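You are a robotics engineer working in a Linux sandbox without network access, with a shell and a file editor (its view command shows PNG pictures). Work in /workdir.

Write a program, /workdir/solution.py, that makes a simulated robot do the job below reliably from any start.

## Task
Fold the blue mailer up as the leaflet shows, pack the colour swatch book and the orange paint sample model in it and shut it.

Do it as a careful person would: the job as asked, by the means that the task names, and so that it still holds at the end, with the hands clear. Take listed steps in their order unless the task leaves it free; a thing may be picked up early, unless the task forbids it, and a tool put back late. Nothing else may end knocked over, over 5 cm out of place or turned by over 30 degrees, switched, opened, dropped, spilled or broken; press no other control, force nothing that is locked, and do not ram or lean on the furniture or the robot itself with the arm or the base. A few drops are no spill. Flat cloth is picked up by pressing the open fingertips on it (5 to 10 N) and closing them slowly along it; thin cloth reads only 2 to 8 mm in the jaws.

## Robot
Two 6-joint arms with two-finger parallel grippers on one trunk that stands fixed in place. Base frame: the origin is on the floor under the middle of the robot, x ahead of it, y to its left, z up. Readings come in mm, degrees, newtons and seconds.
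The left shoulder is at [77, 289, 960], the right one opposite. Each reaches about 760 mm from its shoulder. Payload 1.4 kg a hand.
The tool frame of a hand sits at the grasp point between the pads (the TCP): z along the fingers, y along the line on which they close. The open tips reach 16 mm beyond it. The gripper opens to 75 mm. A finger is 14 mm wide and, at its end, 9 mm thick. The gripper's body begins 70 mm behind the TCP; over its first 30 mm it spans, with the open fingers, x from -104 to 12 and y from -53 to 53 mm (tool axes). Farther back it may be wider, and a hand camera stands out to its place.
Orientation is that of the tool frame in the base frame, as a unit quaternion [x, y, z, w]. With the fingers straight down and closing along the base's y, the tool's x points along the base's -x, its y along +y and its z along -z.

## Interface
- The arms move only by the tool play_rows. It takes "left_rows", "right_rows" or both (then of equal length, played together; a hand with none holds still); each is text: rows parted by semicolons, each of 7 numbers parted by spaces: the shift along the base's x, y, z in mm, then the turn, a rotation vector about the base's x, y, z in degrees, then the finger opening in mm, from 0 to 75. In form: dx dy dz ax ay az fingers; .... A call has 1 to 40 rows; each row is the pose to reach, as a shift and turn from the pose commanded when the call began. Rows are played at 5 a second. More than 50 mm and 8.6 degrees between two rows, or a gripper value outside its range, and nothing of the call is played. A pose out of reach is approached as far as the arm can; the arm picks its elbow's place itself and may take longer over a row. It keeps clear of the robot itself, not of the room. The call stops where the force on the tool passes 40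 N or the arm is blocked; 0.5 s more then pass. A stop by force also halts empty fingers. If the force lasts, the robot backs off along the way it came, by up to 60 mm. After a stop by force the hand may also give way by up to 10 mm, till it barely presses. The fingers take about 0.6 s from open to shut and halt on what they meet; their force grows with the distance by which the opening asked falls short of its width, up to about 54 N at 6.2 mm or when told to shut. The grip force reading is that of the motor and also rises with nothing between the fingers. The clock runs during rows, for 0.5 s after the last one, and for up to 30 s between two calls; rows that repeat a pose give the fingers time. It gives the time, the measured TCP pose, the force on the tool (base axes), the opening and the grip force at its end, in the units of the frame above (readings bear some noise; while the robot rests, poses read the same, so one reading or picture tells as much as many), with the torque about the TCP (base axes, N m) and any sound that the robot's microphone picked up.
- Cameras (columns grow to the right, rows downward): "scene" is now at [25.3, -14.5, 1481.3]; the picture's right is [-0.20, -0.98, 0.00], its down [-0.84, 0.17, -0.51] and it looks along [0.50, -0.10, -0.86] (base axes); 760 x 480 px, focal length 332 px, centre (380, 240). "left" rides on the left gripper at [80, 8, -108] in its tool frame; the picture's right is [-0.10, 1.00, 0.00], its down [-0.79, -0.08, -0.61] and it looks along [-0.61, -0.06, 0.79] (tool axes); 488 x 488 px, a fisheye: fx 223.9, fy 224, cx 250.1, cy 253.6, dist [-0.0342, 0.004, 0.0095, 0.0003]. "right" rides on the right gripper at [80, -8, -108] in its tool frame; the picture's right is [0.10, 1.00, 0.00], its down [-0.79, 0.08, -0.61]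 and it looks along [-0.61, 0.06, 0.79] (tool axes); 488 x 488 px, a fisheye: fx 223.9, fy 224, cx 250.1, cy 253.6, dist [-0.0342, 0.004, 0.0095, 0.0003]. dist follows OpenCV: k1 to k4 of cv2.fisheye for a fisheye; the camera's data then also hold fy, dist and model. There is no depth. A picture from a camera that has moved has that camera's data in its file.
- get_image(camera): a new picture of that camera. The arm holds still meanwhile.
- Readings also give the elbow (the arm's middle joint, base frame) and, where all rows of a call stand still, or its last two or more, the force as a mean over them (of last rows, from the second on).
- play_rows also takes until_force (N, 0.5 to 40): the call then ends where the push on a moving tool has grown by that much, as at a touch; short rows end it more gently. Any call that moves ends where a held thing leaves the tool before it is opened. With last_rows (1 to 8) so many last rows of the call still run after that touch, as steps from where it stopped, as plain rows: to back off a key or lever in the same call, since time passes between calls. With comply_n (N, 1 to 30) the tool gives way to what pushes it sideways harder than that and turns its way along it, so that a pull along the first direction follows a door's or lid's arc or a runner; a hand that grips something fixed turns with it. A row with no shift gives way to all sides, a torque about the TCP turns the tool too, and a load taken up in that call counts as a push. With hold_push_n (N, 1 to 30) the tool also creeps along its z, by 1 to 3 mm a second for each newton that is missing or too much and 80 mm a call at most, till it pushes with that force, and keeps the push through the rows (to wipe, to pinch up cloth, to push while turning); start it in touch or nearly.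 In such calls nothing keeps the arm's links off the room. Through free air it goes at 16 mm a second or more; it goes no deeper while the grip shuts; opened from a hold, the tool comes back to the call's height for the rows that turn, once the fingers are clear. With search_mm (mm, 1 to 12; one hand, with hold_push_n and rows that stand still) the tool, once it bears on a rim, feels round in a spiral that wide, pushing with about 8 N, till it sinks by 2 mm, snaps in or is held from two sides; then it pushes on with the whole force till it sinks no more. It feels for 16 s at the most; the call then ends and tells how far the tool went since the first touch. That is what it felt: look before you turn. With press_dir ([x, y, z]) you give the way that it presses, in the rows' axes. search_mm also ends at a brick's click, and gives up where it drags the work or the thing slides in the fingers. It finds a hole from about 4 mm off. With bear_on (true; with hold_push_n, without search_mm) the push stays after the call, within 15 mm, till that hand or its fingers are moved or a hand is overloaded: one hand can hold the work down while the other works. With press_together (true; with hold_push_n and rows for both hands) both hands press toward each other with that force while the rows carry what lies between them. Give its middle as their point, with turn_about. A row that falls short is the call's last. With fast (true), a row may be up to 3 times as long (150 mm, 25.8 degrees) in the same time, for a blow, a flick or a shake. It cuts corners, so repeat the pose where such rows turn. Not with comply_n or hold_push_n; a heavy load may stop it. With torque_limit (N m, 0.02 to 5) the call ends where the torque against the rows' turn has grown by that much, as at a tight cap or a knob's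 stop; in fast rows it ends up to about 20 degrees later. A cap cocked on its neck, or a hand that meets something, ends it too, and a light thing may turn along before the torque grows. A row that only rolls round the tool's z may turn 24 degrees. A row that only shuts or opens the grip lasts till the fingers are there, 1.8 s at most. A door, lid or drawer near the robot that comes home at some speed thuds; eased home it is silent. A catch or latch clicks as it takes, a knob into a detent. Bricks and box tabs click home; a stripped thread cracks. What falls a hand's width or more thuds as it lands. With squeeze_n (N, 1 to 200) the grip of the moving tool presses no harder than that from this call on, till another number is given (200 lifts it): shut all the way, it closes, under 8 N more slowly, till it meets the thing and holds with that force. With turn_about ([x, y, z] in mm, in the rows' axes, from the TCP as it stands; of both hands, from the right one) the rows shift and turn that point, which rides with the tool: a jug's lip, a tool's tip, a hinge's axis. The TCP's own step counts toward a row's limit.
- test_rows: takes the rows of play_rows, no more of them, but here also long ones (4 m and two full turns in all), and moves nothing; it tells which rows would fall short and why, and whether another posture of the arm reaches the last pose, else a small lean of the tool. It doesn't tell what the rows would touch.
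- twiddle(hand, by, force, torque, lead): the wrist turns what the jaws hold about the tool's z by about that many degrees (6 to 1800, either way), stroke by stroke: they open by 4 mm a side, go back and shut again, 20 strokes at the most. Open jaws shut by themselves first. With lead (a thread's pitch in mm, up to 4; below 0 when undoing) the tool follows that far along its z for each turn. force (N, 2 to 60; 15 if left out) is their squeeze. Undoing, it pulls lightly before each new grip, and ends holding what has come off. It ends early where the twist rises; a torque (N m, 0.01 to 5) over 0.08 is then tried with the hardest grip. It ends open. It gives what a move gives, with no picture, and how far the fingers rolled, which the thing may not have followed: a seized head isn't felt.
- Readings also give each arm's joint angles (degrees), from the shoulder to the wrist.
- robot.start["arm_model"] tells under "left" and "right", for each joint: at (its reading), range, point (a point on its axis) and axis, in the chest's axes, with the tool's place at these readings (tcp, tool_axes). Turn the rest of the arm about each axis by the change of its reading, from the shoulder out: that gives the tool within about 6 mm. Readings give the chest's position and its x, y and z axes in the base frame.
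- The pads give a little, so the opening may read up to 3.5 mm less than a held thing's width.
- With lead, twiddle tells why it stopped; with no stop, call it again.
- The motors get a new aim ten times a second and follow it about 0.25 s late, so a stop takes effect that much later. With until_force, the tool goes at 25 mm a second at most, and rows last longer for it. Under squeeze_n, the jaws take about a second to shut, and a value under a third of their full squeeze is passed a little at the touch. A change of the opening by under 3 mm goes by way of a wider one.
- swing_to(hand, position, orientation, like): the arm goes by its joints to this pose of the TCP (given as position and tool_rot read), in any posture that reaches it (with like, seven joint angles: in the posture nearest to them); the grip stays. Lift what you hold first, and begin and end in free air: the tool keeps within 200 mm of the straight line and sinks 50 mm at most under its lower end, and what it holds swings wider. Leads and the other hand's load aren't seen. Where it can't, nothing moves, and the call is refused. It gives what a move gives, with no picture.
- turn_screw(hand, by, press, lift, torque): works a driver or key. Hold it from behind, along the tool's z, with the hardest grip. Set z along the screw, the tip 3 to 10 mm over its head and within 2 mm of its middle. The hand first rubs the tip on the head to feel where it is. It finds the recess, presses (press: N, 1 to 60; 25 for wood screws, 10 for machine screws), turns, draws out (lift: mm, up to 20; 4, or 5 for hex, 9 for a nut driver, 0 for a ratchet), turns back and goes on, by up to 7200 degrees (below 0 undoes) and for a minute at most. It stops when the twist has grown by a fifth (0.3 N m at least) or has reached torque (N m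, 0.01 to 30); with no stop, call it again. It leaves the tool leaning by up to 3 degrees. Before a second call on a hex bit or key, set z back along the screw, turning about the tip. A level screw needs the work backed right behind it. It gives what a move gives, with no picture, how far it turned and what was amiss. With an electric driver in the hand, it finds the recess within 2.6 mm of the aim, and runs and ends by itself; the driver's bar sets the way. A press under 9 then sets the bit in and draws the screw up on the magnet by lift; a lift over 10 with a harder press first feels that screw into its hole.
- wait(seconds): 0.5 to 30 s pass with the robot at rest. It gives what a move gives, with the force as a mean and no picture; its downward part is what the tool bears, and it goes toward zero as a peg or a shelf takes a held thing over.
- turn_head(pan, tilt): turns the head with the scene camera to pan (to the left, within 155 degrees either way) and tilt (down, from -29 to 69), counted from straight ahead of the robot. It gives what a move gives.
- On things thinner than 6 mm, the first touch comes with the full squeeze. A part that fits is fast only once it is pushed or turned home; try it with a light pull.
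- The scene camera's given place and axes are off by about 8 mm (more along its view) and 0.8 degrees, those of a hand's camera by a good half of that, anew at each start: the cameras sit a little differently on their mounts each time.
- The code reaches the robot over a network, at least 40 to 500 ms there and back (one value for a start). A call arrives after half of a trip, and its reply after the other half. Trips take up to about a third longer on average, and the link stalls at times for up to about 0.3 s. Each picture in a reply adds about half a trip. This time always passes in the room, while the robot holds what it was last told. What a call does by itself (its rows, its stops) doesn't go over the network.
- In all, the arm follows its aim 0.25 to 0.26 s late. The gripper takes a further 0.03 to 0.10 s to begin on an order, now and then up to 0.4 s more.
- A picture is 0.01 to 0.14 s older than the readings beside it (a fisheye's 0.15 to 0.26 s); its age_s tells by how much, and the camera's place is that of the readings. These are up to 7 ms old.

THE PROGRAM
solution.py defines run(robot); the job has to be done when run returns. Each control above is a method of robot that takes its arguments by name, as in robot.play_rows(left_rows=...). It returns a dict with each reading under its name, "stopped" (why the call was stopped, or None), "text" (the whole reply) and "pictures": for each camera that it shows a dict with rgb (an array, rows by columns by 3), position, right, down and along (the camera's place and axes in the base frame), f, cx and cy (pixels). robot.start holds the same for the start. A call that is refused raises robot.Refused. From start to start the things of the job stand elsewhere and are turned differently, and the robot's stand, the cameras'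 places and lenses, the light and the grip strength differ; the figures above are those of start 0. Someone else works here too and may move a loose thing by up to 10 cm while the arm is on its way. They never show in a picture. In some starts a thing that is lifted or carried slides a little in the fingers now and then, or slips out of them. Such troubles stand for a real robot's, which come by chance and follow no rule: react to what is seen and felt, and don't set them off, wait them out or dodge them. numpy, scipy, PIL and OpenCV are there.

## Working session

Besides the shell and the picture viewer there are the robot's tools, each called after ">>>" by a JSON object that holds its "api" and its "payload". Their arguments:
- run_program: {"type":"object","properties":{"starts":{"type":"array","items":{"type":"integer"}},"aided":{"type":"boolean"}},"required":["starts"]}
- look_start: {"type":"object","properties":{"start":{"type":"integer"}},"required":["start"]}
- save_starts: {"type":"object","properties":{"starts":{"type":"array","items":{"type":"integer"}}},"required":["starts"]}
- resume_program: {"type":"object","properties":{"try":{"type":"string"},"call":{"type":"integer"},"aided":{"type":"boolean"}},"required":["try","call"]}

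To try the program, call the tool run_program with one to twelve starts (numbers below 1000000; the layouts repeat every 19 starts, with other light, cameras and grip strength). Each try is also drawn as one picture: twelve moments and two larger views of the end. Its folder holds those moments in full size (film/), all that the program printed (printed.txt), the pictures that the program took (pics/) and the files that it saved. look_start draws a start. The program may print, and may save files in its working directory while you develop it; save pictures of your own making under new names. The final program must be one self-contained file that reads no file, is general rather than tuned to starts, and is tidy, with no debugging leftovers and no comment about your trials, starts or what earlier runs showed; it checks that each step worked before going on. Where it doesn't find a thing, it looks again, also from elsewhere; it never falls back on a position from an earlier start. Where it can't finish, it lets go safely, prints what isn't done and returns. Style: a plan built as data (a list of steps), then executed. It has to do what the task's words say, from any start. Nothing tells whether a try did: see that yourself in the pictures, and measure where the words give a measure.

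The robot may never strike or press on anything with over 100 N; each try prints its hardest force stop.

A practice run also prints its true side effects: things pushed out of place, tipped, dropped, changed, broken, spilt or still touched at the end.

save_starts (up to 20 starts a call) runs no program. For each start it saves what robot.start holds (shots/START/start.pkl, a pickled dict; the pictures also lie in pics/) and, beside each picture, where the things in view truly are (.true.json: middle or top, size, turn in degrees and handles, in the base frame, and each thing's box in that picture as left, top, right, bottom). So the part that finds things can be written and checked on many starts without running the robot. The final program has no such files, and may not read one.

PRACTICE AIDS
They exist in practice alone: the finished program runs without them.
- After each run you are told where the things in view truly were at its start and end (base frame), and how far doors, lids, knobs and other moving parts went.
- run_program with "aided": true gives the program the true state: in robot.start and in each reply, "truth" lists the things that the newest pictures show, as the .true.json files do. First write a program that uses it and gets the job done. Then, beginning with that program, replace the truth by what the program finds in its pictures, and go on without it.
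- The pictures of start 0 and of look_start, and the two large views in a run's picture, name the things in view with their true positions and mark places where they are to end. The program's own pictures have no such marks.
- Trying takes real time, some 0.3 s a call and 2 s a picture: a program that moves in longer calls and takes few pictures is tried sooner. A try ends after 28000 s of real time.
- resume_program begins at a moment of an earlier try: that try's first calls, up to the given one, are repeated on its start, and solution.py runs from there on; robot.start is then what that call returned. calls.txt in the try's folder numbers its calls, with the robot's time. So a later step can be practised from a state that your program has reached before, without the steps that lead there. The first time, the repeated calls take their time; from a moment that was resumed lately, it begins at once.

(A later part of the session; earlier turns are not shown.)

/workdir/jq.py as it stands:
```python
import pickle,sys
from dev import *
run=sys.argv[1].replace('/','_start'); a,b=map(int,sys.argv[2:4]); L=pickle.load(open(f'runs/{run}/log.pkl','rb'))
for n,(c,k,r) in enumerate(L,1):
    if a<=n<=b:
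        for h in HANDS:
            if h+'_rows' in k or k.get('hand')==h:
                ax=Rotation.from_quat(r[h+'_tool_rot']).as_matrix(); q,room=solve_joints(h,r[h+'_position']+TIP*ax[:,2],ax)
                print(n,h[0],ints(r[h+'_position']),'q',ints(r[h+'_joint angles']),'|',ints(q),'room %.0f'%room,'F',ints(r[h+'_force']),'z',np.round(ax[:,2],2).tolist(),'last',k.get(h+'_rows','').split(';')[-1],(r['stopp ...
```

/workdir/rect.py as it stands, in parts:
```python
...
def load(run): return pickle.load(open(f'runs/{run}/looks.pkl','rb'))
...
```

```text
truly, parts that move: blue mailer right outer wall turns from 90 (shut) to 0 (open) degrees: -0 at the start, -0 to 91.4 on the way, 89.5 at the end; blue mailer right wall top turns from 90 (shut) to 0 (open) degrees: -0 at the start, -0 to 93.4 on the way, 86.1 at the end; blue mailer right back ear turns from 90 (shut) to 0 (open) degrees: 0 at the start, -6.7 to 148.6 on the way, 89.4 at the end; blue mailer right inner wall turns from 90 (shut) to 0 (open) degrees: -0 at the start, -0 to 110.3 on the way, 93.2 at the end; blue mailer right front ear turns from 90 (shut) to 0 (open) degrees: -0 at the start, -27.1 to 142.1 on the way, 89.4 at the end; blue mailer right lid wing turns from 90 (shut) to 0 (open) degrees: 0 at the start, -0.7 to 148.5 on the way, 89 at the end; blue mailer back wall turns from 90 (shut) to 0 (open) degrees: -0 at the start, -0.5 to 139.5 on the way, 91.3 at the end; blue mailer front wall turns from 90 (shut) to 0 (open) degrees: 0 at the start, 0 to 147.9 on the way, 83.9 at the end

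start 123: the program ran to its end; ended at 959 s after 518 calls; force stops 0; side effects: none; picture: runs/043_start123/film.png
truly, at the start (base frame, mm): blue mailer middle [462.0, 254.0, 741.0], turned -53.0 degrees; colour swatch book middle [508.0, -80.0, 752.0], turned 169.0 degrees; blue mailer inside top [465.0, 257.0, 743.0], turned -53.0 degrees; orange paint sample model middle [521.0, -5.0, 753.0], turned 174.0 degrees; blue mailer left front ear middle [333.0, 292.0, 741.0], turned to -0.0 degrees (shut 90.0, open 0.0); blue mailer left outer wall middle [390.0, 349.0, 741.0], turned to -0.0 degrees (shut 90.0, open 0.0); blue mailer left wall top middle [370.0, 376.0, 741.0], turned to -0.0 degrees (shut 90.0, open 0.0); blue mailer left inner wall middle [350.0, 403.0, 741.0], turned to -0.0 degrees (shut 90.0, open 0.0); blue mailer front wall middle [397.0, 205.0, 741.0], turned to 0.0 degrees (shut 90.0, open 0.0); blue mailer left back ear middle [461.0, 389.0, 741.0], turned to 0.0 degrees (shut 90.0, open 0.0); blue mailer back wall middle [527.0, 304.0, 741.0], turned to -0.0 degrees (shut 90.0, open 0.0); blue mailer right front ear middle [462.0, 120.0, 741.0], turned to -0.0 degrees (shut 90.0, open 0.0); blue mailer left lid wing middle [532.0, 432.0, 741.0], turned to 0.0 degrees (shut 90.0, open 0.0); blue mailer right outer wall middle [533.0, 159.0, 741.0], turned to -0.0 degrees (shut 90.0, open 0.0); blue mailer lid middle [591.0, 352.0, 741.0], turned to -0.0 degrees (shut 90.0, open 0.0); blue mailer right back ear middle [591.0, 217.0, 741.0], turned to 0.0 degrees (shut 90.0, open 0.0)
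truly, at the end (base frame, mm): blue mailer middle [420.0, 90.0, 741.0], turned -140.0 degrees; orange paint sample model middle [421.0, 96.0, 768.0], turned -138.0 degrees; blue mailer front wall middle [386.0, 131.0, 772.0], turned to 86.6 degrees (shut 90.0, open 0.0); blue mailer tuck flap middle [389.0, 128.0, 771.0], turned to 87.7 degrees (shut 90.0, open 0.0); blue mailer left wall top middle [485.0, 145.0, 803.0], turned to 82.1 degrees (shut 90.0, open 0.0); blue mailer lid middle [421.0, 90.0, 800.0], turned to 91.7 degrees (shut 90.0, open 0.0); blue mailer left lid wing middle [480.0, 139.0, 778.0], turned to 89.1 degrees (shut 90.0, open 0.0); blue mailer left inner wall middle [483.0, 143.0, 774.0], turned to 97.2 degrees (shut 90.0, open 0.0); blue mailer left outer wall middle [488.0, 147.0, 772.0], turned to 89.6 degrees (shut 90.0, open 0.0); blue mailer right wall top middle [355.0, 35.0, 803.0], turned to 82.6 degrees (shut 90.0, open 0.0); blue mailer right lid wing middle [363.0, 40.0, 778.0], turned to 91.1 degrees (shut 90.0, open 0.0); blue mailer right inner wall middle [358.0, 38.0, 774.0], turned to 96.6 degrees (shut 90.0, open 0.0); blue mailer right outer wall middle [353.0, 33.0, 772.0], turned to 89.6 degrees (shut 90.0, open 0.0); blue mailer back wall middle [453.0, 51.0, 772.0], turned to 90.9 degrees (shut 90.0, open 0.0)
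truly, parts that move: blue mailer left front ear turns from 90 (shut) to 0 (open) degrees: -0 at the start, -26.1 to 149.2 on the way, 89.4 at the end; blue mailer left outer wall turns from 90 (shut) to 0 (open) degrees: -0 at the start, -0 to 90.5 on the way, 89.6 at the end; blue mailer left wall top turns from 90 (shut) to 0 (open) degrees: -0 at the start, -0 to 98.5 on the way, 82.1 at the end; blue mailer left inner wall turns from 90 (shut) to 0 (open) degrees: -0 at the start, -0 to 105.6 on the way, 97.2 at the end; blue mailer front wall turns from 90 (shut) to 0 (open) degrees: 0 at the start, 0 to 147.6 on the way, 86.6 at the end; blue mailer left back ear turns from 90 (shut) to 0 (open) degrees: 0 at the start, -1.1 to 148.1 on the way, 89.4 at the end; blue mailer back wall turns from 90 (shut) to 0 (open) degrees: -0 at the start, -0 to 139.6 on the way, 90.9 at the end; blue mailer right front ear turns from 90 (shut) to 0 (open) degrees: -0 at the start, -26.1 to 147.9 on the way, 89.4 at the end

start 125: the program ran to its end; ended at 1139 s after 545 calls; force stops 0; side effects: none; picture: runs/043_start125/film.png
truly, at the start (base frame, mm): blue mailer middle [512.0, 85.0, 741.0], turned 43.0 degrees; colour swatch book middle [416.0, -222.0, 752.0], turned 142.0 degrees; blue mailer inside top [509.0, 88.0, 743.0], turned 43.0 degrees; orange paint sample model middle [460.0, -160.0, 753.0], turned 147.0 degrees; blue mailer left inner wall middle [375.0, -40.0, 741.0], turned to -0.0 degrees (shut 90.0, open 0.0); blue mailer left wall top middle [399.0, -18.0, 741.0], turned to -0.0 degrees (shut 90.0, open 0.0); white sample tray middle [437.0, -192.0, 745.0], turned 144.0 degrees; blue mailer left outer wall middle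 [424.0, 5.0, 741.0], turned to -0.0 degrees (shut 90.0, open 0.0); blue mailer left front ear middle [487.0, -47.0, 741.0], turned to -0.0 degrees (shut 90.0, open 0.0); blue mailer left back ear middle [378.0, 72.0, 741.0], turned to 0.0 degrees (shut 90.0, open 0.0); blue mailer tuck flap middle [350.0, 261.0, 741.0], turned to -0.0 degrees (shut 90.0, open 0.0); blue mailer right lid wing middle [475.0, 272.0, 741.0], turned to 0.0 degrees (shut 90.0, open 0.0); blue mailer left lid wing middle [329.0, 138.0, 741.0], turned to 0.0 degrees (shut 90.0, open 0.0); blue mailer lid middle [402.0, 205.0, 741.0], turned to -0.0 degrees (shut 90.0, open 0.0); blue mailer front wall middle [567.0, 25.0, 741.0], turned to 0.0 degrees (shut 90.0, open 0.0); blue mailer back wall middle [456.0, 146.0, 741.0], turned to -0.0 degrees (shut 90.0, open 0.0)
truly, at the end (base frame, mm): blue mailer middle [418.0, 95.0, 741.0], turned -144.0 degrees; orange paint sample model middle [412.0, 101.0, 768.0], turned -147.0 degrees; blue mailer front wall middle [386.0, 139.0, 772.0], turned to 85.2 degrees (shut 90.0, open 0.0); blue mailer tuck flap middle [389.0, 135.0, 771.0], turned to 88.1 degrees (shut 90.0, open 0.0); white sample tray middle [440.0, -189.0, 745.0], turned 144.0 degrees; blue mailer left wall top middle [487.0, 145.0, 803.0], turned to 90.2 degrees (shut 90.0, open 0.0); blue mailer lid middle [418.0, 95.0, 800.0], turned to 91.4 degrees (shut 90.0, open 0.0); blue mailer left lid wing middle [480.0, 139.0, 778.0], turned to 90.8 degrees (shut 90.0, open 0.0); blue mailer left inner wall middle [483.0, 143.0, 773.0], turned to 89.1 degrees (shut 90.0, open 0.0); blue mailer left outer wall middle [489.0, 147.0, 772.0], turned to 89.5 degrees (shut 90.0, open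 0.0); blue mailer right wall top middle [349.0, 45.0, 803.0], turned to 81.2 degrees (shut 90.0, open 0.0); blue mailer right lid wing middle [356.0, 48.0, 778.0], turned to 89.1 degrees (shut 90.0, open 0.0); blue mailer right inner wall middle [352.0, 47.0, 774.0], turned to 98.1 degrees (shut 90.0, open 0.0); blue mailer right outer wall middle [346.0, 43.0, 772.0], turned to 89.6 degrees (shut 90.0, open 0.0); blue mailer back wall middle [448.0, 54.0, 772.0], turned to 91.3 degrees (shut 90.0, open 0.0)
truly, parts that move: blue mailer left inner wall turns from 90 (shut) to 0 (open) degrees: -0 at the start, -0 to 111.5 on the way, 89.1 at the end; blue mailer left wall top turns from 90 (shut) to 0 (open) degrees: -0 at the start, -0 to 98.1 on the way, 90.2 at the end; blue mailer left outer wall turns from 90 (shut) to 0 (open) degrees: -0 at the start, -0 to 90.4 on the way, 89.5 at the end; blue mailer left front ear turns from 90 (shut) to 0 (open) degrees: -0 at the start, -25.7 to 143.5 on the way, 89.4 at the end; blue mailer left back ear turns from 90 (shut) to 0 (open) degrees: 0 at the start, -1.2 to 148.4 on the way, 89.4 at the end; blue mailer tuck flap turns from 90 (shut) to 0 (open) degrees: -0 at the start, -0.6 to 125.9 on the way, 88.1 at the end; blue mailer right lid wing turns from 90 (shut) to 0 (open) degrees: 0 at the start, -0.5 to 150.8 on the way, 89.1 at the end; blue mailer left lid wing turns from 90 (shut) to 0 (open) degrees: 0 at the start, 0 to 154.6 on the way, 90.8 at the end

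start 127: the program ran to its end; ended at 551 s after 292 calls; force stops 0; side effects: none; picture: runs/043_start127/film.png
truly, at the start (base frame, mm): blue mailer middle [310.0, 294.0, 741.0], turned -123.0 degrees; colour swatch book middle [466.0, -165.0, 752.0], turned -146.0 degrees; blue mailer inside top [314.0, 291.0, 743.0], turned -123.0 degrees; orange paint sample model middle [422.0, -103.0, 753.0], turned -141.0 degrees; blue mailer back wall middle [379.0, 249.0, 741.0], turned to -0.0 degrees (shut 90.0, open 0.0); blue mailer right outer wall middle [245.0, 194.0, 741.0], turned to -0.0 degrees (shut 90.0, open 0.0); blue mailer right back ear middle [319.0, 159.0, 741.0], turned to 0.0 degrees (shut 90.0, open 0.0); blue mailer front wall middle [242.0, 338.0, 741.0], turned to 0.0 degrees (shut 90.0, open 0.0); blue mailer right wall top middle [227.0, 165.0, 741.0], turned to -0.0 degrees (shut 90.0, open 0.0); blue mailer right front ear middle [184.0, 248.0, 741.0], turned to -0.0 degrees (shut 90.0, open 0.0); blue mailer right inner wall middle [209.0, 138.0, 741.0], turned to -0.0 degrees (shut 90.0, open 0.0); blue mailer lid middle [446.0, 205.0, 741.0], turned to -0.0 degrees (shut 90.0, open 0.0); blue mailer right lid wing middle [392.0, 122.0, 741.0], turned to 0.0 degrees (shut 90.0, open 0.0); blue mailer left back ear middle [437.0, 340.0, 741.0], turned to 0.0 degrees (shut 90.0, open 0.0); blue mailer left outer wall middle [375.0, 393.0, 741.0], turned to -0.0 degrees (shut 90.0, open 0.0); blue mailer left front ear middle [302.0, 428.0, 741.0], turned to -0.0 degrees (shut 90.0, open 0.0)
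truly, at the end (base frame, mm): blue mailer middle [377.0, 113.0, 793.0], turned -43.0 degrees; colour swatch book middle [466.0, -170.0, 752.0], turned -146.0 degrees; orange paint sample model middle [422.0, -108.0, 753.0], turned -141.0 degrees; blue mailer left front ear middle [336.0, 193.0, 825.0], turned to 89.4 degrees (shut 90.0, open 0.0); blue mailer left outer wall middle [333.0, 195.0, 793.0], turned to 89.6 degrees (shut 90.0, open 0.0); blue mailer left lid wing middle [379.0, 261.0, 742.0], turned to 0.0 degrees (shut 90.0, open 0.0); blue mailer front wall middle [398.0, 136.0, 847.0], turned to 85.2 degrees (shut 90.0, open 0.0); blue mailer lid middle [452.0, 194.0, 742.0], turned to 0.2 degrees (shut 90.0, open 0.0); blue mailer tuck flap middle [504.0, 251.0, 742.0], turned to 0.1 degrees (shut 90.0, open 0.0); white sample tray middle [445.0, -142.0, 745.0], turned -145.0 degrees; blue mailer right front ear middle [477.0, 62.0, 847.0], turned to -1.2 degrees (shut 90.0, open 0.0); blue mailer right lid wing middle [525.0, 127.0, 742.0], turned to 0.1 degrees (shut 90.0, open 0.0); blue mailer right outer wall middle [465.0, 33.0, 793.0], turned to 1.1 degrees (shut 90.0, open 0.0)
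truly, parts that move: blue mailer back wall turns from 90 (shut) to 0 (open) degrees: -0 at the start, -0.2 to 139.4 on the way, 90.7 at the end; blue mailer right outer wall turns from 90 (shut) to 0 (open) degrees: -0 at the start, -0 to 1.4 on the way, 1.1 at the end; blue mailer right back ear turns from 90 (shut) to 0 (open) degrees: 0 at the start, -6.7 to 1.3 on the way, 1.3 at the end; blue mailer front wall turns from 90 (shut) to 0 (open) degrees: 0 at the start, -0.1 to 143.6 on the way, 85.2 at the end; blue mailer right wall top turns from 90 (shut) to 0 (open) degrees: -0 at the start, -0 to -0 on the way, -0 at the end; blue mailer right front ear turns from 90 (shut) to 0 (open) degrees: -0 at the start, -14.9 to -0 on the way, -1.2 at the end; blue mailer right inner wall turns from 90 (shut) to 0 (open) degrees: -0 at the start, -0.1 to -0 on the way, -0.1 at the end; blue mailer lid turns from 90 (shut) to 0 (open) degrees: -0 at the start, -0.3 to 11.6 on the way, 0.2 at the end

start 129: the program ran to its end; ended at 1139 s after 580 calls; force stops 0; side effects: none; picture: runs/043_start129/film.png
truly, at the start (base frame, mm): blue mailer middle [366.0, 271.0, 741.0], turned -47.0 degrees; colour swatch book middle [269.0, -11.0, 752.0], turned 104.0 degrees; blue mailer inside top [369.0, 274.0, 743.0], turned -47.0 degrees; orange paint sample model middle [342.0, 11.0, 753.0], turned 109.0 degrees; white sample tray middle [304.0, -1.0, 745.0], turned 106.0 degrees; blue mailer right front ear middle [380.0, 137.0, 741.0], turned to -0.0 degrees (shut 90.0, open 0.0); blue mailer left front ear middle [234.0, 295.0, 741.0], turned to -0.0 degrees (shut 90.0, open 0.0); blue mailer front wall middle [306.0, 215.0, 741.0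], turned to 0.0 degrees (shut 90.0, open 0.0); blue mailer left outer wall middle [285.0, 358.0, 741.0], turned to -0.0 degrees (shut 90.0, open 0.0); blue mailer left wall top middle [262.0, 383.0, 741.0], turned to -0.0 degrees (shut 90.0, open 0.0); blue mailer left inner wall middle [240.0, 407.0, 741.0], turned to -0.0 degrees (shut 90.0, open 0.0); blue mailer right outer wall middle [447.0, 183.0, 741.0], turned to -0.0 degrees (shut 90.0, open 0.0); blue mailer right wall top middle [470.0, 158.0, 741.0], turned to -0.0 degrees (shut 90.0, open 0.0); blue mailer left back ear middle [352.0, 404.0, 741.0], turned to 0.0 degrees (shut 90.0, open 0.0); blue mailer right inner wall middle [492.0, 134.0, 741.0], turned to -0.0 degrees (shut 90.0, open 0.0); blue mailer back wall middle [426.0, 327.0, 741.0], turned to -0.0 degrees (shut 90.0, open 0.0)
truly, at the end (base frame, mm): blue mailer left wall top middle [314.0, 288.0, 803.0], turned to 85.0 degrees (shut 90.0, open 0.0); blue mailer left outer wall middle [311.0, 289.0, 772.0], turned to 89.6 degrees (shut 90.0, open 0.0); blue mailer left lid wing middle [323.0, 286.0, 778.0], turned to 91.9 degrees (shut 90.0, open 0.0); blue mailer left inner wall middle [318.0, 287.0, 773.0], turned to 94.3 degrees (shut 90.0, open 0.0); blue mailer left front ear middle [304.0, 258.0, 772.0], turned to 89.4 degrees (shut 90.0, open 0.0); blue mailer lid middle [395.0, 260.0, 800.0], turned to 91.4 degrees (shut 90.0, open 0.0); blue mailer back wall middle [411.0, 308.0, 772.0], turned to 91.3 degrees (shut 90.0, open 0.0); blue mailer tuck flap middle [379.0, 214.0, 771.0], turned to 88.1 degrees (shut 90.0, open 0.0); blue mailer front wall middle [377.0, 209.0, 772.0], turned to 85.6 degrees (shut 90.0, open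 0.0); blue mailer right wall top middle [475.0, 232.0, 803.0], turned to 90.2 degrees (shut 90.0, open 0.0); blue mailer right inner wall middle [472.0, 233.0, 773.0], turned to 89.2 degrees (shut 90.0, open 0.0); blue mailer right outer wall middle [478.0, 231.0, 772.0], turned to 89.5 degrees (shut 90.0, open 0.0); white sample tray middle [312.0, 4.0, 745.0], turned 106.0 degrees
truly, parts that move: blue mailer right front ear turns from 90 (shut) to 0 (open) degrees: -0 at the start, -24.5 to 144.1 on the way, 89.4 at the end; blue mailer left front ear turns from 90 (shut) to 0 (open) degrees: -0 at the start, -24.5 to 144.2 on the way, 89.4 at the end; blue mailer front wall turns from 90 (shut) to 0 (open) degrees: 0 at the start, -0.1 to 147.1 on the way, 85.6 at the end; blue mailer left outer wall turns from 90 (shut) to 0 (open) degrees: -0 at the start, -0 to 90.4 on the way, 89.6 at the end; blue mailer left wall top turns from 90 (shut) to 0 (open) degrees: -0 at the start, -0 to 98.5 on the way, 85 at the end; blue mailer left inner wall turns from 90 (shut) to 0 (open) degrees: -0 at the start, -0 to 95.9 on the way, 94.3 at the end; blue mailer right outer wall turns from 90 (shut) to 0 (open) degrees: -0 at the start, -0 to 90.5 on the way, 89.5 at the end; blue mailer right wall top turns from 90 (shut) to 0 (open) degrees: -0 at the start, -0.1 to 98.4 on the way, 90.2 at the end

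start 130: the program ran to its end; ended at 950 s after 502 calls; force stops 0; side effects: none; picture: runs/043_start130/film.png
truly, at the start (base frame, mm): blue mailer middle [379.0, 108.0, 741.0], turned -80.0 degrees; colour swatch book middle [533.0, -203.0, 752.0], turned 93.0 degrees; blue mailer inside top [383.0, 108.0, 743.0], turned -80.0 degrees; orange paint sample model middle [609.0, -196.0, 753.0], turned 98.0 degrees; blue mailer front wall middle [299.0, 93.0, 741.0], turned to 0.0 degrees (shut 90.0, open 0.0); blue mailer right front ear middle [319.0, -12.0, 741.0], turned to -0.0 degrees (shut 90.0, open 0.0); blue mailer left front ear middle [281.0, 199.0, 741.0], turned to -0.0 degrees (shut 90.0, open 0.0); blue mailer right outer wall middle [400.0, -10.0, 741.0], turned to -0.0 degrees (shut 90.0, open 0.0); blue mailer left outer wall middle [358.0, 225.0, 741.0], turned to -0.0 degrees (shut 90.0, open 0.0); blue mailer right wall top middle [406.0, -43.0, 741.0], turned to -0.0 degrees (shut 90.0, open 0.0); blue mailer left wall top middle [353.0, 258.0, 741.0], turned to -0.0 degrees (shut 90.0, open 0.0); blue mailer back wall middle [460.0, 122.0, 741.0], turned to -0.0 degrees (shut 90.0, open 0.0); blue mailer right inner wall middle [412.0, -75.0, 741.0], turned to -0.0 degrees (shut 90.0, open 0.0); blue mailer right back ear middle [477.0, 16.0, 741.0], turned to 0.0 degrees (shut 90.0, open 0.0); blue mailer left inner wall middle [347.0, 290.0, 741.0], turned to -0.0 degrees (shut 90.0, open 0.0); blue mailer left back ear middle [440.0, 227.0, 741.0], turned to 0.0 degrees (shut 90.0, open 0.0)
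truly, at the end (base frame, mm): blue mailer middle [367.0, 27.0, 741.0], turned -112.0 degrees; colour swatch book middle [369.0, 33.0, 751.0], turned -113.0 degrees; blue mailer inside top [370.0, 25.0, 743.0], turned -112.0 degrees; orange paint sample model middle [649.0, -194.0, 753.0], turned 97.0 degrees; blue mailer right lid wing middle [380.0, -86.0, 852.0], turned to -0.1 degrees (shut 90.0, open 0.0); blue mailer left wall top middle [399.0, 106.0, 803.0], turned to 87.4 degrees (shut 90.0, open 0.0); blue mailer left outer wall middle [401.0, 109.0, 772.0], turned to 89.5 degrees (shut 90.0, open 0.0); blue mailer left inner wall middle [398.0, 102.0, 773.0], turned to 91.9 degrees (shut 90.0, open 0.0); blue mailer left lid wing middle [456.0, 97.0, 852.0], turned to -0.7 degrees (shut 90.0, open 0.0); blue mailer right wall top middle [334.0, -52.0, 803.0], turned to 81.1 degrees (shut 90.0, open 0.0); blue mailer left back ear middle [427.0, 94.0, 772.0], turned to 89.4 degrees (shut 90.0, open 0.0); blue mailer front wall middle [318.0, 47.0, 772.0], turned to 86.6 degrees (shut 90.0, open 0.0); blue mailer right outer wall middle [333.0, -55.0, 772.0], turned to 89.6 degrees (shut 90.0, open 0.0); blue mailer right inner wall middle [336.0, -48.0, 774.0], turned to 98.1 degrees (shut 90.0, open 0.0); blue mailer tuck flap middle [420.0, 5.0, 929.0], turned to -0.1 degrees (shut 90.0, open 0.0); blue mailer lid middle [418.0, 6.0, 852.0], turned to 1.4 degrees (shut 90.0, open 0.0)
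truly, parts that move: blue mailer front wall turns from 90 (shut) to 0 (open) degrees: 0 at the start, 0 to 147.2 on the way, 86.6 at the end; blue mailer right front ear turns from 90 (shut) to 0 (open) degrees: -0 at the start, -24.9 to 137.9 on the way, 89.4 at the end; blue mailer left front ear turns from 90 (shut) to 0 (open) degrees: -0 at the start, -24.9 to 146.1 on the way, 89.4 at the end; blue mailer right outer wall turns from 90 (shut) to 0 (open) degrees: -0 at the start, -0 to 90.4 on the way, 89.6 at the end; blue mailer left outer wall turns from 90 (shut) to 0 (open) degrees: -0 at the start, -0 to 90.4 on the way, 89.5 at the end; blue mailer right wall top turns from 90 (shut) to 0 (open) degrees: -0 at the start, -0.1 to 98.3 on the way, 81.1 at the end; blue mailer left wall top turns from 90 (shut) to 0 (open) degrees: -0 at the start, -0 to 98.8 on the way, 87.4 at the end; blue mailer back wall turns from 90 (shut) to 0 (open) degrees: -0 at the start, -0.3 to 140 on the way, 87.4 at the end

start 132: the program ran to its end; ended at 1299 s after 636 calls; force stops 1, the hardest at 40 N; side effects: none; picture: runs/043_start132/film.png
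truly, at the start (base frame, mm): blue mailer middle [461.0, 132.0, 741.0], turned -63.0 degrees; colour swatch book middle [522.0, -256.0, 752.0], turned -155.0 degrees; blue mailer inside top [465.0, 134.0, 743.0], turned -63.0 degrees; orange paint sample model middle [487.0, -188.0, 753.0], turned -150.0 degrees; blue mailer left front ear middle [340.0, 191.0, 741.0], turned to -0.0 degrees (shut 90.0, open 0.0); blue mailer left outer wall middle [406.0, 238.0, 741.0], turned to -0.0 degrees (shut 90.0, open 0.0); blue mailer left wall top middle [391.0, 268.0, 741.0], turned to -0.0 degrees (shut 90.0, open 0.0); blue mailer front wall middle [388.0, 95.0, 741.0], turned to 0.0 degrees (shut 90.0, open 0.0); blue mailer left inner wall middle [376.0, 297.0, 741.0], turned to -0.0 degrees (shut 90.0, open 0.0); blue mailer left back ear middle [483.0, 264.0, 741.0], turned to 0.0 degrees (shut 90.0, open 0.0); blue mailer back wall middle [534.0, 170.0, 741.0], turned to -0.0 degrees (shut 90.0, open 0.0); blue mailer right front ear middle [439.0, 0.0, 741.0], turned to -0.0 degrees (shut 90.0, open 0.0); blue mailer right outer wall middle [516.0, 26.0, 741.0], turned to -0.0 degrees (shut 90.0, open 0.0); blue mailer left lid wing middle [560.0, 295.0, 741.0], turned to 0.0 degrees (shut 90.0, open 0.0); blue mailer lid middle [605.0, 206.0, 741.0], turned to -0.0 degrees (shut 90.0, open 0.0); blue mailer right back ear middle [582.0, 73.0, 741.0], turned to 0.0 degrees (shut 90.0, open 0.0)
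truly, at the end (base frame, mm): blue mailer inside top [489.0, 65.0, 743.0], turned -51.0 degrees; blue mailer left wall top middle [432.0, 128.0, 803.0], turned to 83.7 degrees (shut 90.0, open 0.0); blue mailer left outer wall middle [430.0, 131.0, 772.0], turned to 89.6 degrees (shut 90.0, open 0.0); blue mailer left inner wall middle [435.0, 125.0, 774.0], turned to 95.6 degrees (shut 90.0, open 0.0); blue mailer left lid wing middle [438.0, 123.0, 778.0], turned to 89.0 degrees (shut 90.0, open 0.0); blue mailer left front ear middle [408.0, 108.0, 772.0], turned to 89.4 degrees (shut 90.0, open 0.0); white sample tray middle [501.0, -216.0, 745.0], turned -154.0 degrees; blue mailer lid middle [487.0, 62.0, 800.0], turned to 91.4 degrees (shut 90.0, open 0.0); blue mailer back wall middle [526.0, 94.0, 772.0], turned to 91.3 degrees (shut 90.0, open 0.0); blue mailer tuck flap middle [449.0, 31.0, 771.0], turned to 88.1 degrees (shut 90.0, open 0.0); blue mailer front wall middle [445.0, 28.0, 772.0], turned to 85.6 degrees (shut 90.0, open 0.0)
truly, parts that move: blue mailer left front ear turns from 90 (shut) to 0 (open) degrees: -0 at the start, -22.7 to 145.3 on the way, 89.4 at the end; blue mailer left outer wall turns from 90 (shut) to 0 (open) degrees: -0 at the start, -0 to 90.4 on the way, 89.6 at the end; blue mailer left wall top turns from 90 (shut) to 0 (open) degrees: -0 at the start, -0 to 99.1 on the way, 83.7 at the end; blue mailer front wall turns from 90 (shut) to 0 (open) degrees: 0 at the start, -0.1 to 146.4 on the way, 85.6 at the end; blue mailer left inner wall turns from 90 (shut) to 0 (open) degrees: -0 at the start, -0 to 97.7 on the way, 95.6 at the end; blue mailer left back ear turns from 90 (shut) to 0 (open) degrees: 0 at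 the start, -1.2 to 142.6 on the way, 89.5 at the end; blue mailer back wall turns from 90 (shut) to 0 (open) degrees: -0 at the start, -0.1 to 140.4 on the way, 91.3 at the end; blue mailer right front ear turns from 90 (shut) to 0 (open) degrees: -0 at the start, -22.7 to 144.5 on the way, 89.4 at the end
```

```bash
cd /workdir; ./tb 043 | cut -c1-200; grep -h END runs/043_start*/log.txt | cut -c1-20,150-330
```

```text
# 115: 29 STOP stopped in row 15 (left hand): arm was blocked (hand on something outsi;45 STOP stopped in row 15 (left hand): arm was blocked (hand on something outsi;back wall: left hand has lost wha
# 116: swatch book: right arm fell short in row 19 (row 19: arm would meet robot's body; short ;4 swatch book: book is not in right hand;GAVE UP swatch book;
# 117: left front ear: right arm fell short in row 14 (row 14: arm would meet robot's body; sho;
# 119: 
# 120: 29 STOP stopped in row 3 (left hand): force on tool passed its limit at 40 ;front wall: stopped in row 3 (left hand): force on tool passed its limit at 40 N (readin;lid: right arm fell short in
# 122: front wall: front panel stays flat;
# 123: 
# 125: 
# 127: right back ear: left hand missed lid panel;4 right back ear: mailer is not to be found;GAVE UP right back ear;
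# 129: 2 left back ear: a pose is out of right arm's reach;
# 130: 3 paint sample: model is not in right hand;2 paint sample: there is no place at which hands reach work;GAVE UP paint sample;
# 132: 49 STOP stopped in row 2 (left hand): force on tool passed its limit at 40 ;front wall: stopped in row 2 (left hand): force on tool passed its limit at 40 N (readin;right outer wall: mailer is 
590 END err[8 5 y-0] -4 27 y-180 t0]
588 END err[-11 -6 y
545 END err[-5 -5 y-12 -5 27 y3 t0]
514 END err[1 3 y0] -6 27 y1 t0]
536 END err[6 1 y-1] -7 27 y176 t0]
594 END err[2 2 y0] -8 27 y179 t0]
517 END err[-1 -1 y0 -4 27 y2 t0]
544 END err[1 1 y1]  27 y-3 t0]
291 END err[77 -29 y
579 END err[-6 4 y2]3 2 27 y-177 t0]
501 END err[5 -3 y-0
635 END err[12 -1 y- -7 27 y9 t0]
```

```bash
cd /workdir; set -f; ./lg 043 116 '== right inner' | cut -c1-200 | head -70
```

```text
# 043_start116
363 == right inner wall err[-5 7 y1] | 
375 item 0.86 0.83 [ 2. -6. -2.] err[-5 6 y1] | lid=1
381 down r[292 160 4] F[0 -1 4] op63 err[-5 6 y1] | 
383 picked r[292 159 92] F[-1 3 -1] op35 err[-5 6 y1] | 
TROUBLE ['pack:586', 'travel:237', 'play:153']
swatch book: the right arm fell short in row 19 (row 19: the arm would meet the robot's body; short by 5.0 mm and 1.0 degrees)
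384 BEFORE err[-5 6 y1] | F=87 B=87 lfe=89 lbe=89 lo=90 lt=88 li=92 rfe=89 rbe=89 ro=90 rt=83 ri=96
388 SOUND heard: thud
393 AFTER err[-5 6 y1] | F=87 B=87 lfe=89 lbe=89 lo=90 lt=88 li=92 rfe=89 rbe=89 ro=90 rt=83 ri=96 at 307 110 -93 site 190 610 425 -211
415 item off book 161 -355
418 item 0.45 0.55 [-35. -3. 6.] err[-7 6 y1] | 
420 item 0.53 0.53 [-23. 2. 6.] err[-7 6 y1] | 
422 item 0.53 0.57 [-34. -17. 2.] err[-7 6 y1] | 
424 item 0.57 0.57 [-11. -6. 2.] err[-7 6 y1] | 
430 down r[483 37 1] F[0 0 3] op64 err[-7 6 y1] | 
TROUBLE ['pack:585', 'pick:555']
swatch book: the book is not in the right hand
431 BEFORE err[-7 6 y1] | F=87 B=87 lfe=89 lbe=89 lo=90 lt=88 li=92 rfe=89 rbe=89 ro=90 rt=83 ri=96
437 AFTER err[-5 6 y1] | F=87 B=87 lfe=89 lbe=89 lo=90 lt=88 li=92 rfe=89 rbe=89 ro=90 rt=83 ri=96 at 307 110 -93 site 190 610 425 -211
459 item off book 157 -356
462 pinch r[54 54 148] F[1 -1 0] op2 err[-6 6 y2] | 
469 item 0.34 0.55 [-54. -5. 14.] err[-10 5 y1] | 
471 item 0.45 0.55 [-35. 4. 2.] err[-10 5 y1] | 
473 item 0.56 0.61 [ 35. -16. 0.] err[-10 5 y1] | 
479 down r[437 251 3] F[0 -1 4] op64 err[-10 5 y1] | 
TROUBLE ['pack:585', 'pick:555']
swatch book: the book is not in the right hand
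480 BEFORE err[-10 5 y1] | F=87 B=87 lfe=89 lbe=89 lo=90 lt=88 li=92 rfe=89 rbe=89 ro=90 rt=83 ri=96
486 AFTER err[-8 7 y1] | F=87 B=87 lfe=89 lbe=89 lo=90 lt=88 li=92 rfe=89 rbe=89 ro=90 rt=83 ri=96 at 306 112 -113 site 190 610 425 -211
508 item off book 166 -356
511 pinch r[38 57 150] F[1 0 0] op2 err[-4 6 y1] | 
518 item 0.34 0.59 [-52. -12. 34.] err[-11 2 y0] | 
520 item 0.46 0.59 [-32. -8. 6.] err[-11 2 y0] | 
522 item 0.30 0.53 [-66. -16. -22.] err[-11 2 y0] | 
524 item 0.39 0.49 [ 6. -22. 6.] err[-11 2 y0] | 
530 down r[365 338 2] F[1 -2 4] op64 err[-11 2 y0] | 
TROUBLE ['pack:585', 'pick:555']
swatch book: the book is not in the right hand
531 BEFORE err[-11 2 y0] | F=86 B=87 lfe=89 lbe=89 lo=90 lt=88 li=92 rfe=89 rbe=89 ro=90 rt=83 ri=96
537 AFTER err[-9 -1 y1] | F=86 B=87 lfe=89 lbe=89 lo=90 lt=88 li=92 rfe=89 rbe=89 ro=90 rt=83 ri=96 at 334 117 -133 site 190 610 425 -211
559 item off book 158 -356
562 pinch r[37 56 148] F[1 0 0] op2 err[-7 -1 y2] | 
569 item 0.33 0.58 [-52. -11. 36.] err[-11 -6 y1] | 
571 item 0.46 0.58 [-34. -7. 6.] err[-11 -6 y1] | 
573 item 0.29 0.55 [-68. -17. -22.] err[-11 -6 y1] | 
575 item 0.38 0.59 [-43. -6. -20.] err[-11 -6 y1] | 
581 down r[223 394 3] F[1 -1 1] op64 err[-11 -6 y1] | 
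TROUBLE ['pack:585', 'pick:555']
swatch book: the book is not in the right hand
582 == swatch book err[-11 -6 y1] | col[168 26 7 y62 t0] ora[95 286 12 y98 t0]
GAVE UP swatch book
588 END err[-11 -6 y1] | F=86 B=87 lfe=89 lbe=89 lo=90 lt=88 li=92 rfe=89 rbe=89 ro=90 rt=83 ri=96 col[168 26 7 y62 t0] ora[95 286 12 y98 t0]
t 1055.2 {'swing_lid:348 bend:339': 3, 'roll_side:517': 4, 'roll_side:519': 4}
marks survey:1 front wall:17 back wall:98 back wall upright:133 lback ear:143 lfront ear:166 louter wall:197 linner wall:216 rback ear:256 rfront ear:287 router wall:309 
01:41
```

```bash
cd /workdir; export OMP_NUM_THREADS=1 OPENBLAS_NUM_THREADS=1; python3 jq.py 043/116 381 392 | cut -c1-220; sed -n '/def solve_joints/,/^def [a-z_]*(.*/p' geo.py; sed -n '/def arm_parts/,/^def [a-z_]*(.*/p' geo.py; grep -n "^def \|^class \|^[A-Z_]* *[,=]" geo.py
```

```text
381 r 459 -174 762 q 23 41 0 101 33 89 -99 | 23 41 101 33 89 -99 room 19 F -1 0 4 z [0.07, 0.04, -1.0] last -4.41 -0.31 -13.21 0.11 1.01 0.04 64.00 
382 r 461 -174 763 q 23 41 0 101 33 90 -98 | 23 41 101 33 89 -99 room 19 F -2 -1 1 z [0.07, 0.04, -1.0] last 4.38 0.30 6.19 -0.11 -1.01 -0.04 0.00 
383 r 458 -173 851 q 23 32 0 94 51 89 -99 | 23 32 94 51 89 -99 room 19 F 4 1 -1 z [0.05, 0.03, -1.0] last 0.84 -0.08 96.42 0.05 0.02 0.45 0.00 
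384 r 201 -0 848 q 70 22 0 109 43 95 -21 | 70 22 109 43 95 -21 room 5 F -1 -1 1 z [0.12, 0.07, -0.99] last -205.81 306.93 -8.35 4.95 -1.21 -31.58 0.00 
386 r 200 -1 848 q 70 22 0 109 43 95 -21 | 70 22 109 43 95 -21 room 5 F 0 0 0 z [0.12, 0.07, -0.99] last  
387 r 200 -1 848 q 70 22 0 109 43 95 -21 | 70 22 109 43 95 -21 room 5 F -0 -1 -0 z [0.12, 0.07, -0.99] last 259.59 -173.38 5.50 -4.66 1.02 30.77 0.00 
388 r 203 -1 848 q 70 22 0 109 43 96 -22 | 70 22 109 43 96 -21 room 5 F 0 0 0 z [0.13, 0.07, -0.99] last 0.00 0.00 0.00 0.00 0.00 0.00 75.00 
389 r 194 -8 936 q 71 15 0 98 62 96 -20 | 71 15 98 62 96 -20 room 26 F 1 1 -0 z [0.12, 0.06, -0.99] last -9.43 -5.73 89.24 0.00 0.00 0.00 75.00 
390 r 195 -8 935 q 71 15 0 98 62 96 -20 | 71 15 98 62 96 -20 room 26 F 1 0 -0 z [0.12, 0.06, -0.99] last  
391 r 294 -402 945 q -23 2 0 110 64 90 -3 | -23 2 110 64 90 -3 room 24 F 2 1 0 z [0.07, -0.03, -1.0] last 97.46 -393.82 9.10 8.06 3.91 -111.39 75.00 
def solve_joints(hand, tip, axes):
    """Joint angles for poses, and the room (about in degrees) that they leave to the arm's limits."""
    s, wrist = SIGN[hand], tip + axes @ WRIST
    reach = wrist - arm_root(hand)
    heading = np.arctan2(reach[..., 1], reach[..., 0])
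    c, n, m = np.cos(heading)[..., None], np.sin(heading)[..., None], axes @ DOWN
    ahead, across = c * m[..., 0, :] + n * m[..., 1, :], c * m[..., 1, :] - n * m[..., 0, :]
    pitch = np.arctan2(ahead[..., 2], m[..., 2, 2]) + np.pi
    r = np.hypot(reach[..., 0], reach[..., 1]) - 20 - WRIST_LINK * np.sin(pitch)
    z = reach[..., 2] - WRIST_LINK * np.cos(pitch)
    stretch = (r * r + z * z - UPPER_ARM ** 2 - FOREARM ** 2) / (2 * UPPER_ARM * FOREARM)
    bend = np.arccos(np.clip(stretch, -1, 1))
    shoulder = np.arctan2(r, z) - np.arctan2(FOREARM * np.sin(bend), UPPER_ARM + FOREARM * np.cos(bend))
    elbow = bend + ELBOW_BEND * RAD
    q = np.stack([-s * heading, shoulder, elbow, pitch - shoulder - elbow,
                  np.pi / 2 - s * np.arcsin(np.clip(across[..., 2], -1, 1)),
                  s * np.arctan2(across[..., 0], across[..., 1])], -1) / RAD
    room = np.minimum(q - JOINT_RANGE[:, 0], JOINT_RANGE[:, 1] - q).min(-1)
    room = np.minimum(room, .7 * (q[..., 2] - 32) - 200 * np.maximum(stretch - 1, 0))
    links, camera = arm_links(hand, q), tip + axes @ vec(80, 0, -136)
    upper, offset = unit(links[1] - links[0]), camera - links[0]
    offset = offset - upper * np.maximum((offset * upper).sum(-1, keepdims=True), 0)
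    room = np.minimum(room, (np.linalg.norm(offset, axis=-1) - 74) / 2.5)
    room = np.minimum(room, (np.linalg.norm(tip + axes @ vec(-46, 0, -101) - arm_root(hand), axis=-1) - 150) / 2.5)
    room = np.minimum(room, (np.linalg.norm(links[1] - CHEST, axis=-1) - 145) / 2.5)
    for point, radius in ((wrist, 58), (links[2], 58), (camera, 40), (tip + axes @ vec(-90, 0, -101), 55)):
        gap = np.hypot(np.maximum(point[..., 0] - STAND_FRONT, 0), np.maximum(point[..., 2] - STAND_TOP, 0))
        room = np.minimum(room, (gap - radius) / 2.5)
    return q, room


def jacobian(hand, q, offset):
def arm_parts(hand, q, gap):
    """The parts of an arm from the fingers up, each as points whose hull holds it."""
    (tip, axes), links, ball = hand_pose(hand, q), arm_links(hand, q), 60 * unit(lattice([(-1, 1)] * 3, 1))
    fingers = finger_points(gap, 12)
    parts = [fingers[side * fingers[:, 1] >= 0] for side in (1, -1)] + HAND_PARTS
    motor = np.concatenate([middle + ball * MOTOR_RADIUS / 60 for middle in wrist_motor(hand, q)])
    return [part @ axes.T + tip for part in parts] + [np.r_[a + ball, b + ball] for a, b in zip(links, links[1:])] + [motor]


def tool_axes(along, closing):
16:X, Y, Z = np.eye(3)
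17:RAD = np.pi / 180
20:def vec(*values):
24:def cos(degrees):
28:def sin(degrees):
32:def unit(v):
36:def wrap(degrees):
40:def spin(rotation_vector):
45:def rotvec(matrix):
49:def frame(axes, origin):
55:def into(matrix, points):
60:def out_of(matrix, points):
64:def steps(start, end, *sizes):
69:def inside(points, polygon):
76:def polygon_distance(points, polygon):
87:LEFT, RIGHT = HANDS = 'left', 'right'
88:SIGN = {LEFT: 1, RIGHT: -1}
89:OTHER = {LEFT: RIGHT, RIGHT: LEFT}
90:TIP = 16
91:DOWN = np.diag([-1., 1, -1])
92:WRIST = vec(-44, 0, -182.3)
93:UPPER_ARM, FOREARM, WRIST_LINK, ELBOW_BEND, MOTOR_RADIUS = 264, 252.24, 74, 13.77, 38
94:JOINT_RANGE = vec([-148, 173], [-88, 118], [2, 175], [-88, 88], [2, 178], [-118, 118])
95:JOINT_STIFFNESS = vec(80, 80, 80, 10, 10, 10) * 1000 * RAD ** 2  # N mm per square degree
96:STAND_FRONT, STAND_TOP, CHEST = 155, 880, vec(0, 0, 960)
99:def arm_root(hand):
103:def arm_links(hand, q):
114:def wrist_motor(hand, q):
121:def hand_pose(hand, q):
128:def solve_joints(hand, tip, axes):
159:def jacobian(hand, q, offset):
166:def lattice(spans, pitch):
170:def finger_points(gap, pitch=4):
180:HAND_PARTS = [lattice(part, 28) for part in (  # the gripper's body, the wrist and the camera
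182:HAND_BODY = np.concatenate(HAND_PARTS)
185:def arm_parts(hand, q, gap):
194:def tool_axes(along, closing):
200:def leaning(toward, tilt, closing=None):
206:class Way(NamedTuple):
231:TABLE, CARD = 740, 2.5
234:def place_frame(place, height=TABLE + CARD / 2):
239:def at_places(places, points):
245:class Panel(NamedTuple):
256:def mailer_panels():
282:PANELS = mailer_panels()
283:CREASES = list(PANELS)[1:]
286:def panel_frames(angles):
296:def card_distance(points, frames):
300:def touching(frames, name, point, axes):
309:SHUT_FINGERS = finger_points(0)
312:class Hinge:
```

```bash
cd /workdir; export OMP_NUM_THREADS=1 OPENBLAS_NUM_THREADS=1; grep -h "meet the robot\|would meet" runs/0{3,4}*/log.txt | cut -c1-150; python3 - <<'E'
import pickle,glob,re,numpy as np
np.set_printoptions(precision=0,suppress=True,linewidth=200)
for f in sorted(glob.glob('runs/0[234]*/log.pkl')):
    try: L=pickle.load(open(f,'rb'))
    except Exception: continue
    for i,(c,k,r) in enumerate(L):
        for key in r:
            if 'out of reach' in key and 'body' in str(r[key]):
                h='left' if 'left_rows' in k else 'right'
                print(f[5:17],i+1,h,np.array(r[h+'_joint angles']),np.array(r[h+'_position']),np.array(r[h+'_elbow']),r[key][:90])
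E
```

```text
TROUBLE right side the right arm fell short in row 1 (row 1: the arm would meet the other arm; short by 7.0 m ['roll_side:358', 'ease:162']
TROUBLE book the right arm fell short in row 3 (row 3: the arm would meet the robot's body; short by 5. ['pack:401', 'ease:162']
TROUBLE right side the right arm fell short in row 1 (row 1: the arm would meet the other arm; short by 5.0 m ['roll_side:353', 'ease:162']
TROUBLE right side the right arm fell short in row 1 (row 1: the arm would meet the other arm; short by 10.0  ['roll_side:358', 'ease:162']
TROUBLE book the right arm fell short in row 2 (row 2: the arm would meet the robot's body; short by 8. ['pack:405', 'park:220']
TROUBLE right side the right arm fell short in row 1 (row 1: the arm would meet the other arm; short by 3.0 m ['roll_side:353', 'ease:167']
TROUBLE right side the right arm fell short in row 1 (row 1: the arm would meet the other arm; short by 8.0 m ['roll_side:358', 'ease:167']
TROUBLE right side the right arm fell short in row 1 (row 1: the arm would meet the other arm; short by 8.0 m ['roll_side:358', 'ease:167']
TROUBLE right side the right arm fell short in row 1 (row 1: the arm would meet the other arm; short by 4.0 m ['roll_side:358', 'ease:167']
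TROUBLE right side the right arm fell short in row 1 (row 1: the arm would meet the other arm; short by 3.0 m ['roll_side:353', 'ease:167']
TROUBLE right side the right arm fell short in row 1 (row 1: the arm would meet the other arm; short by 5.0 m ['roll_side:353', 'ease:167']
TROUBLE tuck the left arm fell short in row 2 (row 2: the arm would meet the robot's body; short by 6.0 ['tuck:468', 'ease:167']
swatch book: the left arm fell short in row 17 (row 17: the arm would meet the robot's body; short by 8.0 mm and 3.0 degrees)
back wall: the left arm fell short in row 21 (row 21: the arm would meet the robot's body; short by 2.0 mm and 5.0 degrees)
paint sample: the left arm fell short in row 5 (row 5: the arm would meet the robot's body; short by 9.0 mm and 0.0 degrees)
paint sample: the left arm fell short in row 5 (row 5: the arm would meet the robot's body; short by 7.0 mm and 0.0 degrees)
paint sample: the left arm fell short in row 5 (row 5: the arm would meet the robot's body; short by 8.0 mm and 0.0 degrees)
paint sample: the left arm fell short in row 5 (row 5: the arm would meet the robot's body; short by 10.0 mm and 0.0 degrees)
paint sample: the left arm fell short in row 5 (row 5: the arm would meet the robot's body; short by 7.0 mm and 0.0 degrees)
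paint sample: the left arm fell short in row 20 (row 20: the arm would meet the robot's body; short by 15.0 mm and 2.0 degrees)
paint sample: the left arm fell short in row 21 (row 21: the arm would meet the robot's body; short by 10.0 mm and 2.0 degrees)
back wall upright: the right arm fell short in row 18 (row 18: the arm would meet the robot's body; short by 7.0 mm and 3.0 degrees)
lid: the right arm fell short in row 1 (row 1: the arm would meet the other arm; short by 4.0 mm and 1.0 degrees)
swatch book: the right arm fell short in row 19 (row 19: the arm would meet the robot's body; short by 5.0 mm and 1.0 degrees)
left front ear: the right arm fell short in row 14 (row 14: the arm would meet the robot's body; short by 4.0 mm and 2.0 degrees)
lid: the right arm fell short in row 3 (row 3: the arm would meet the other arm; short by 5.0 mm and 1.0 degrees)
lid: the right arm fell short in row 2 (row 2: the arm would meet the other arm; short by 27.0 mm and 5.0 degrees)Traceback (most recent call last):
  File "<stdin>", line 6, in <module>
ValueError: too many values to unpack (expected 3)
```

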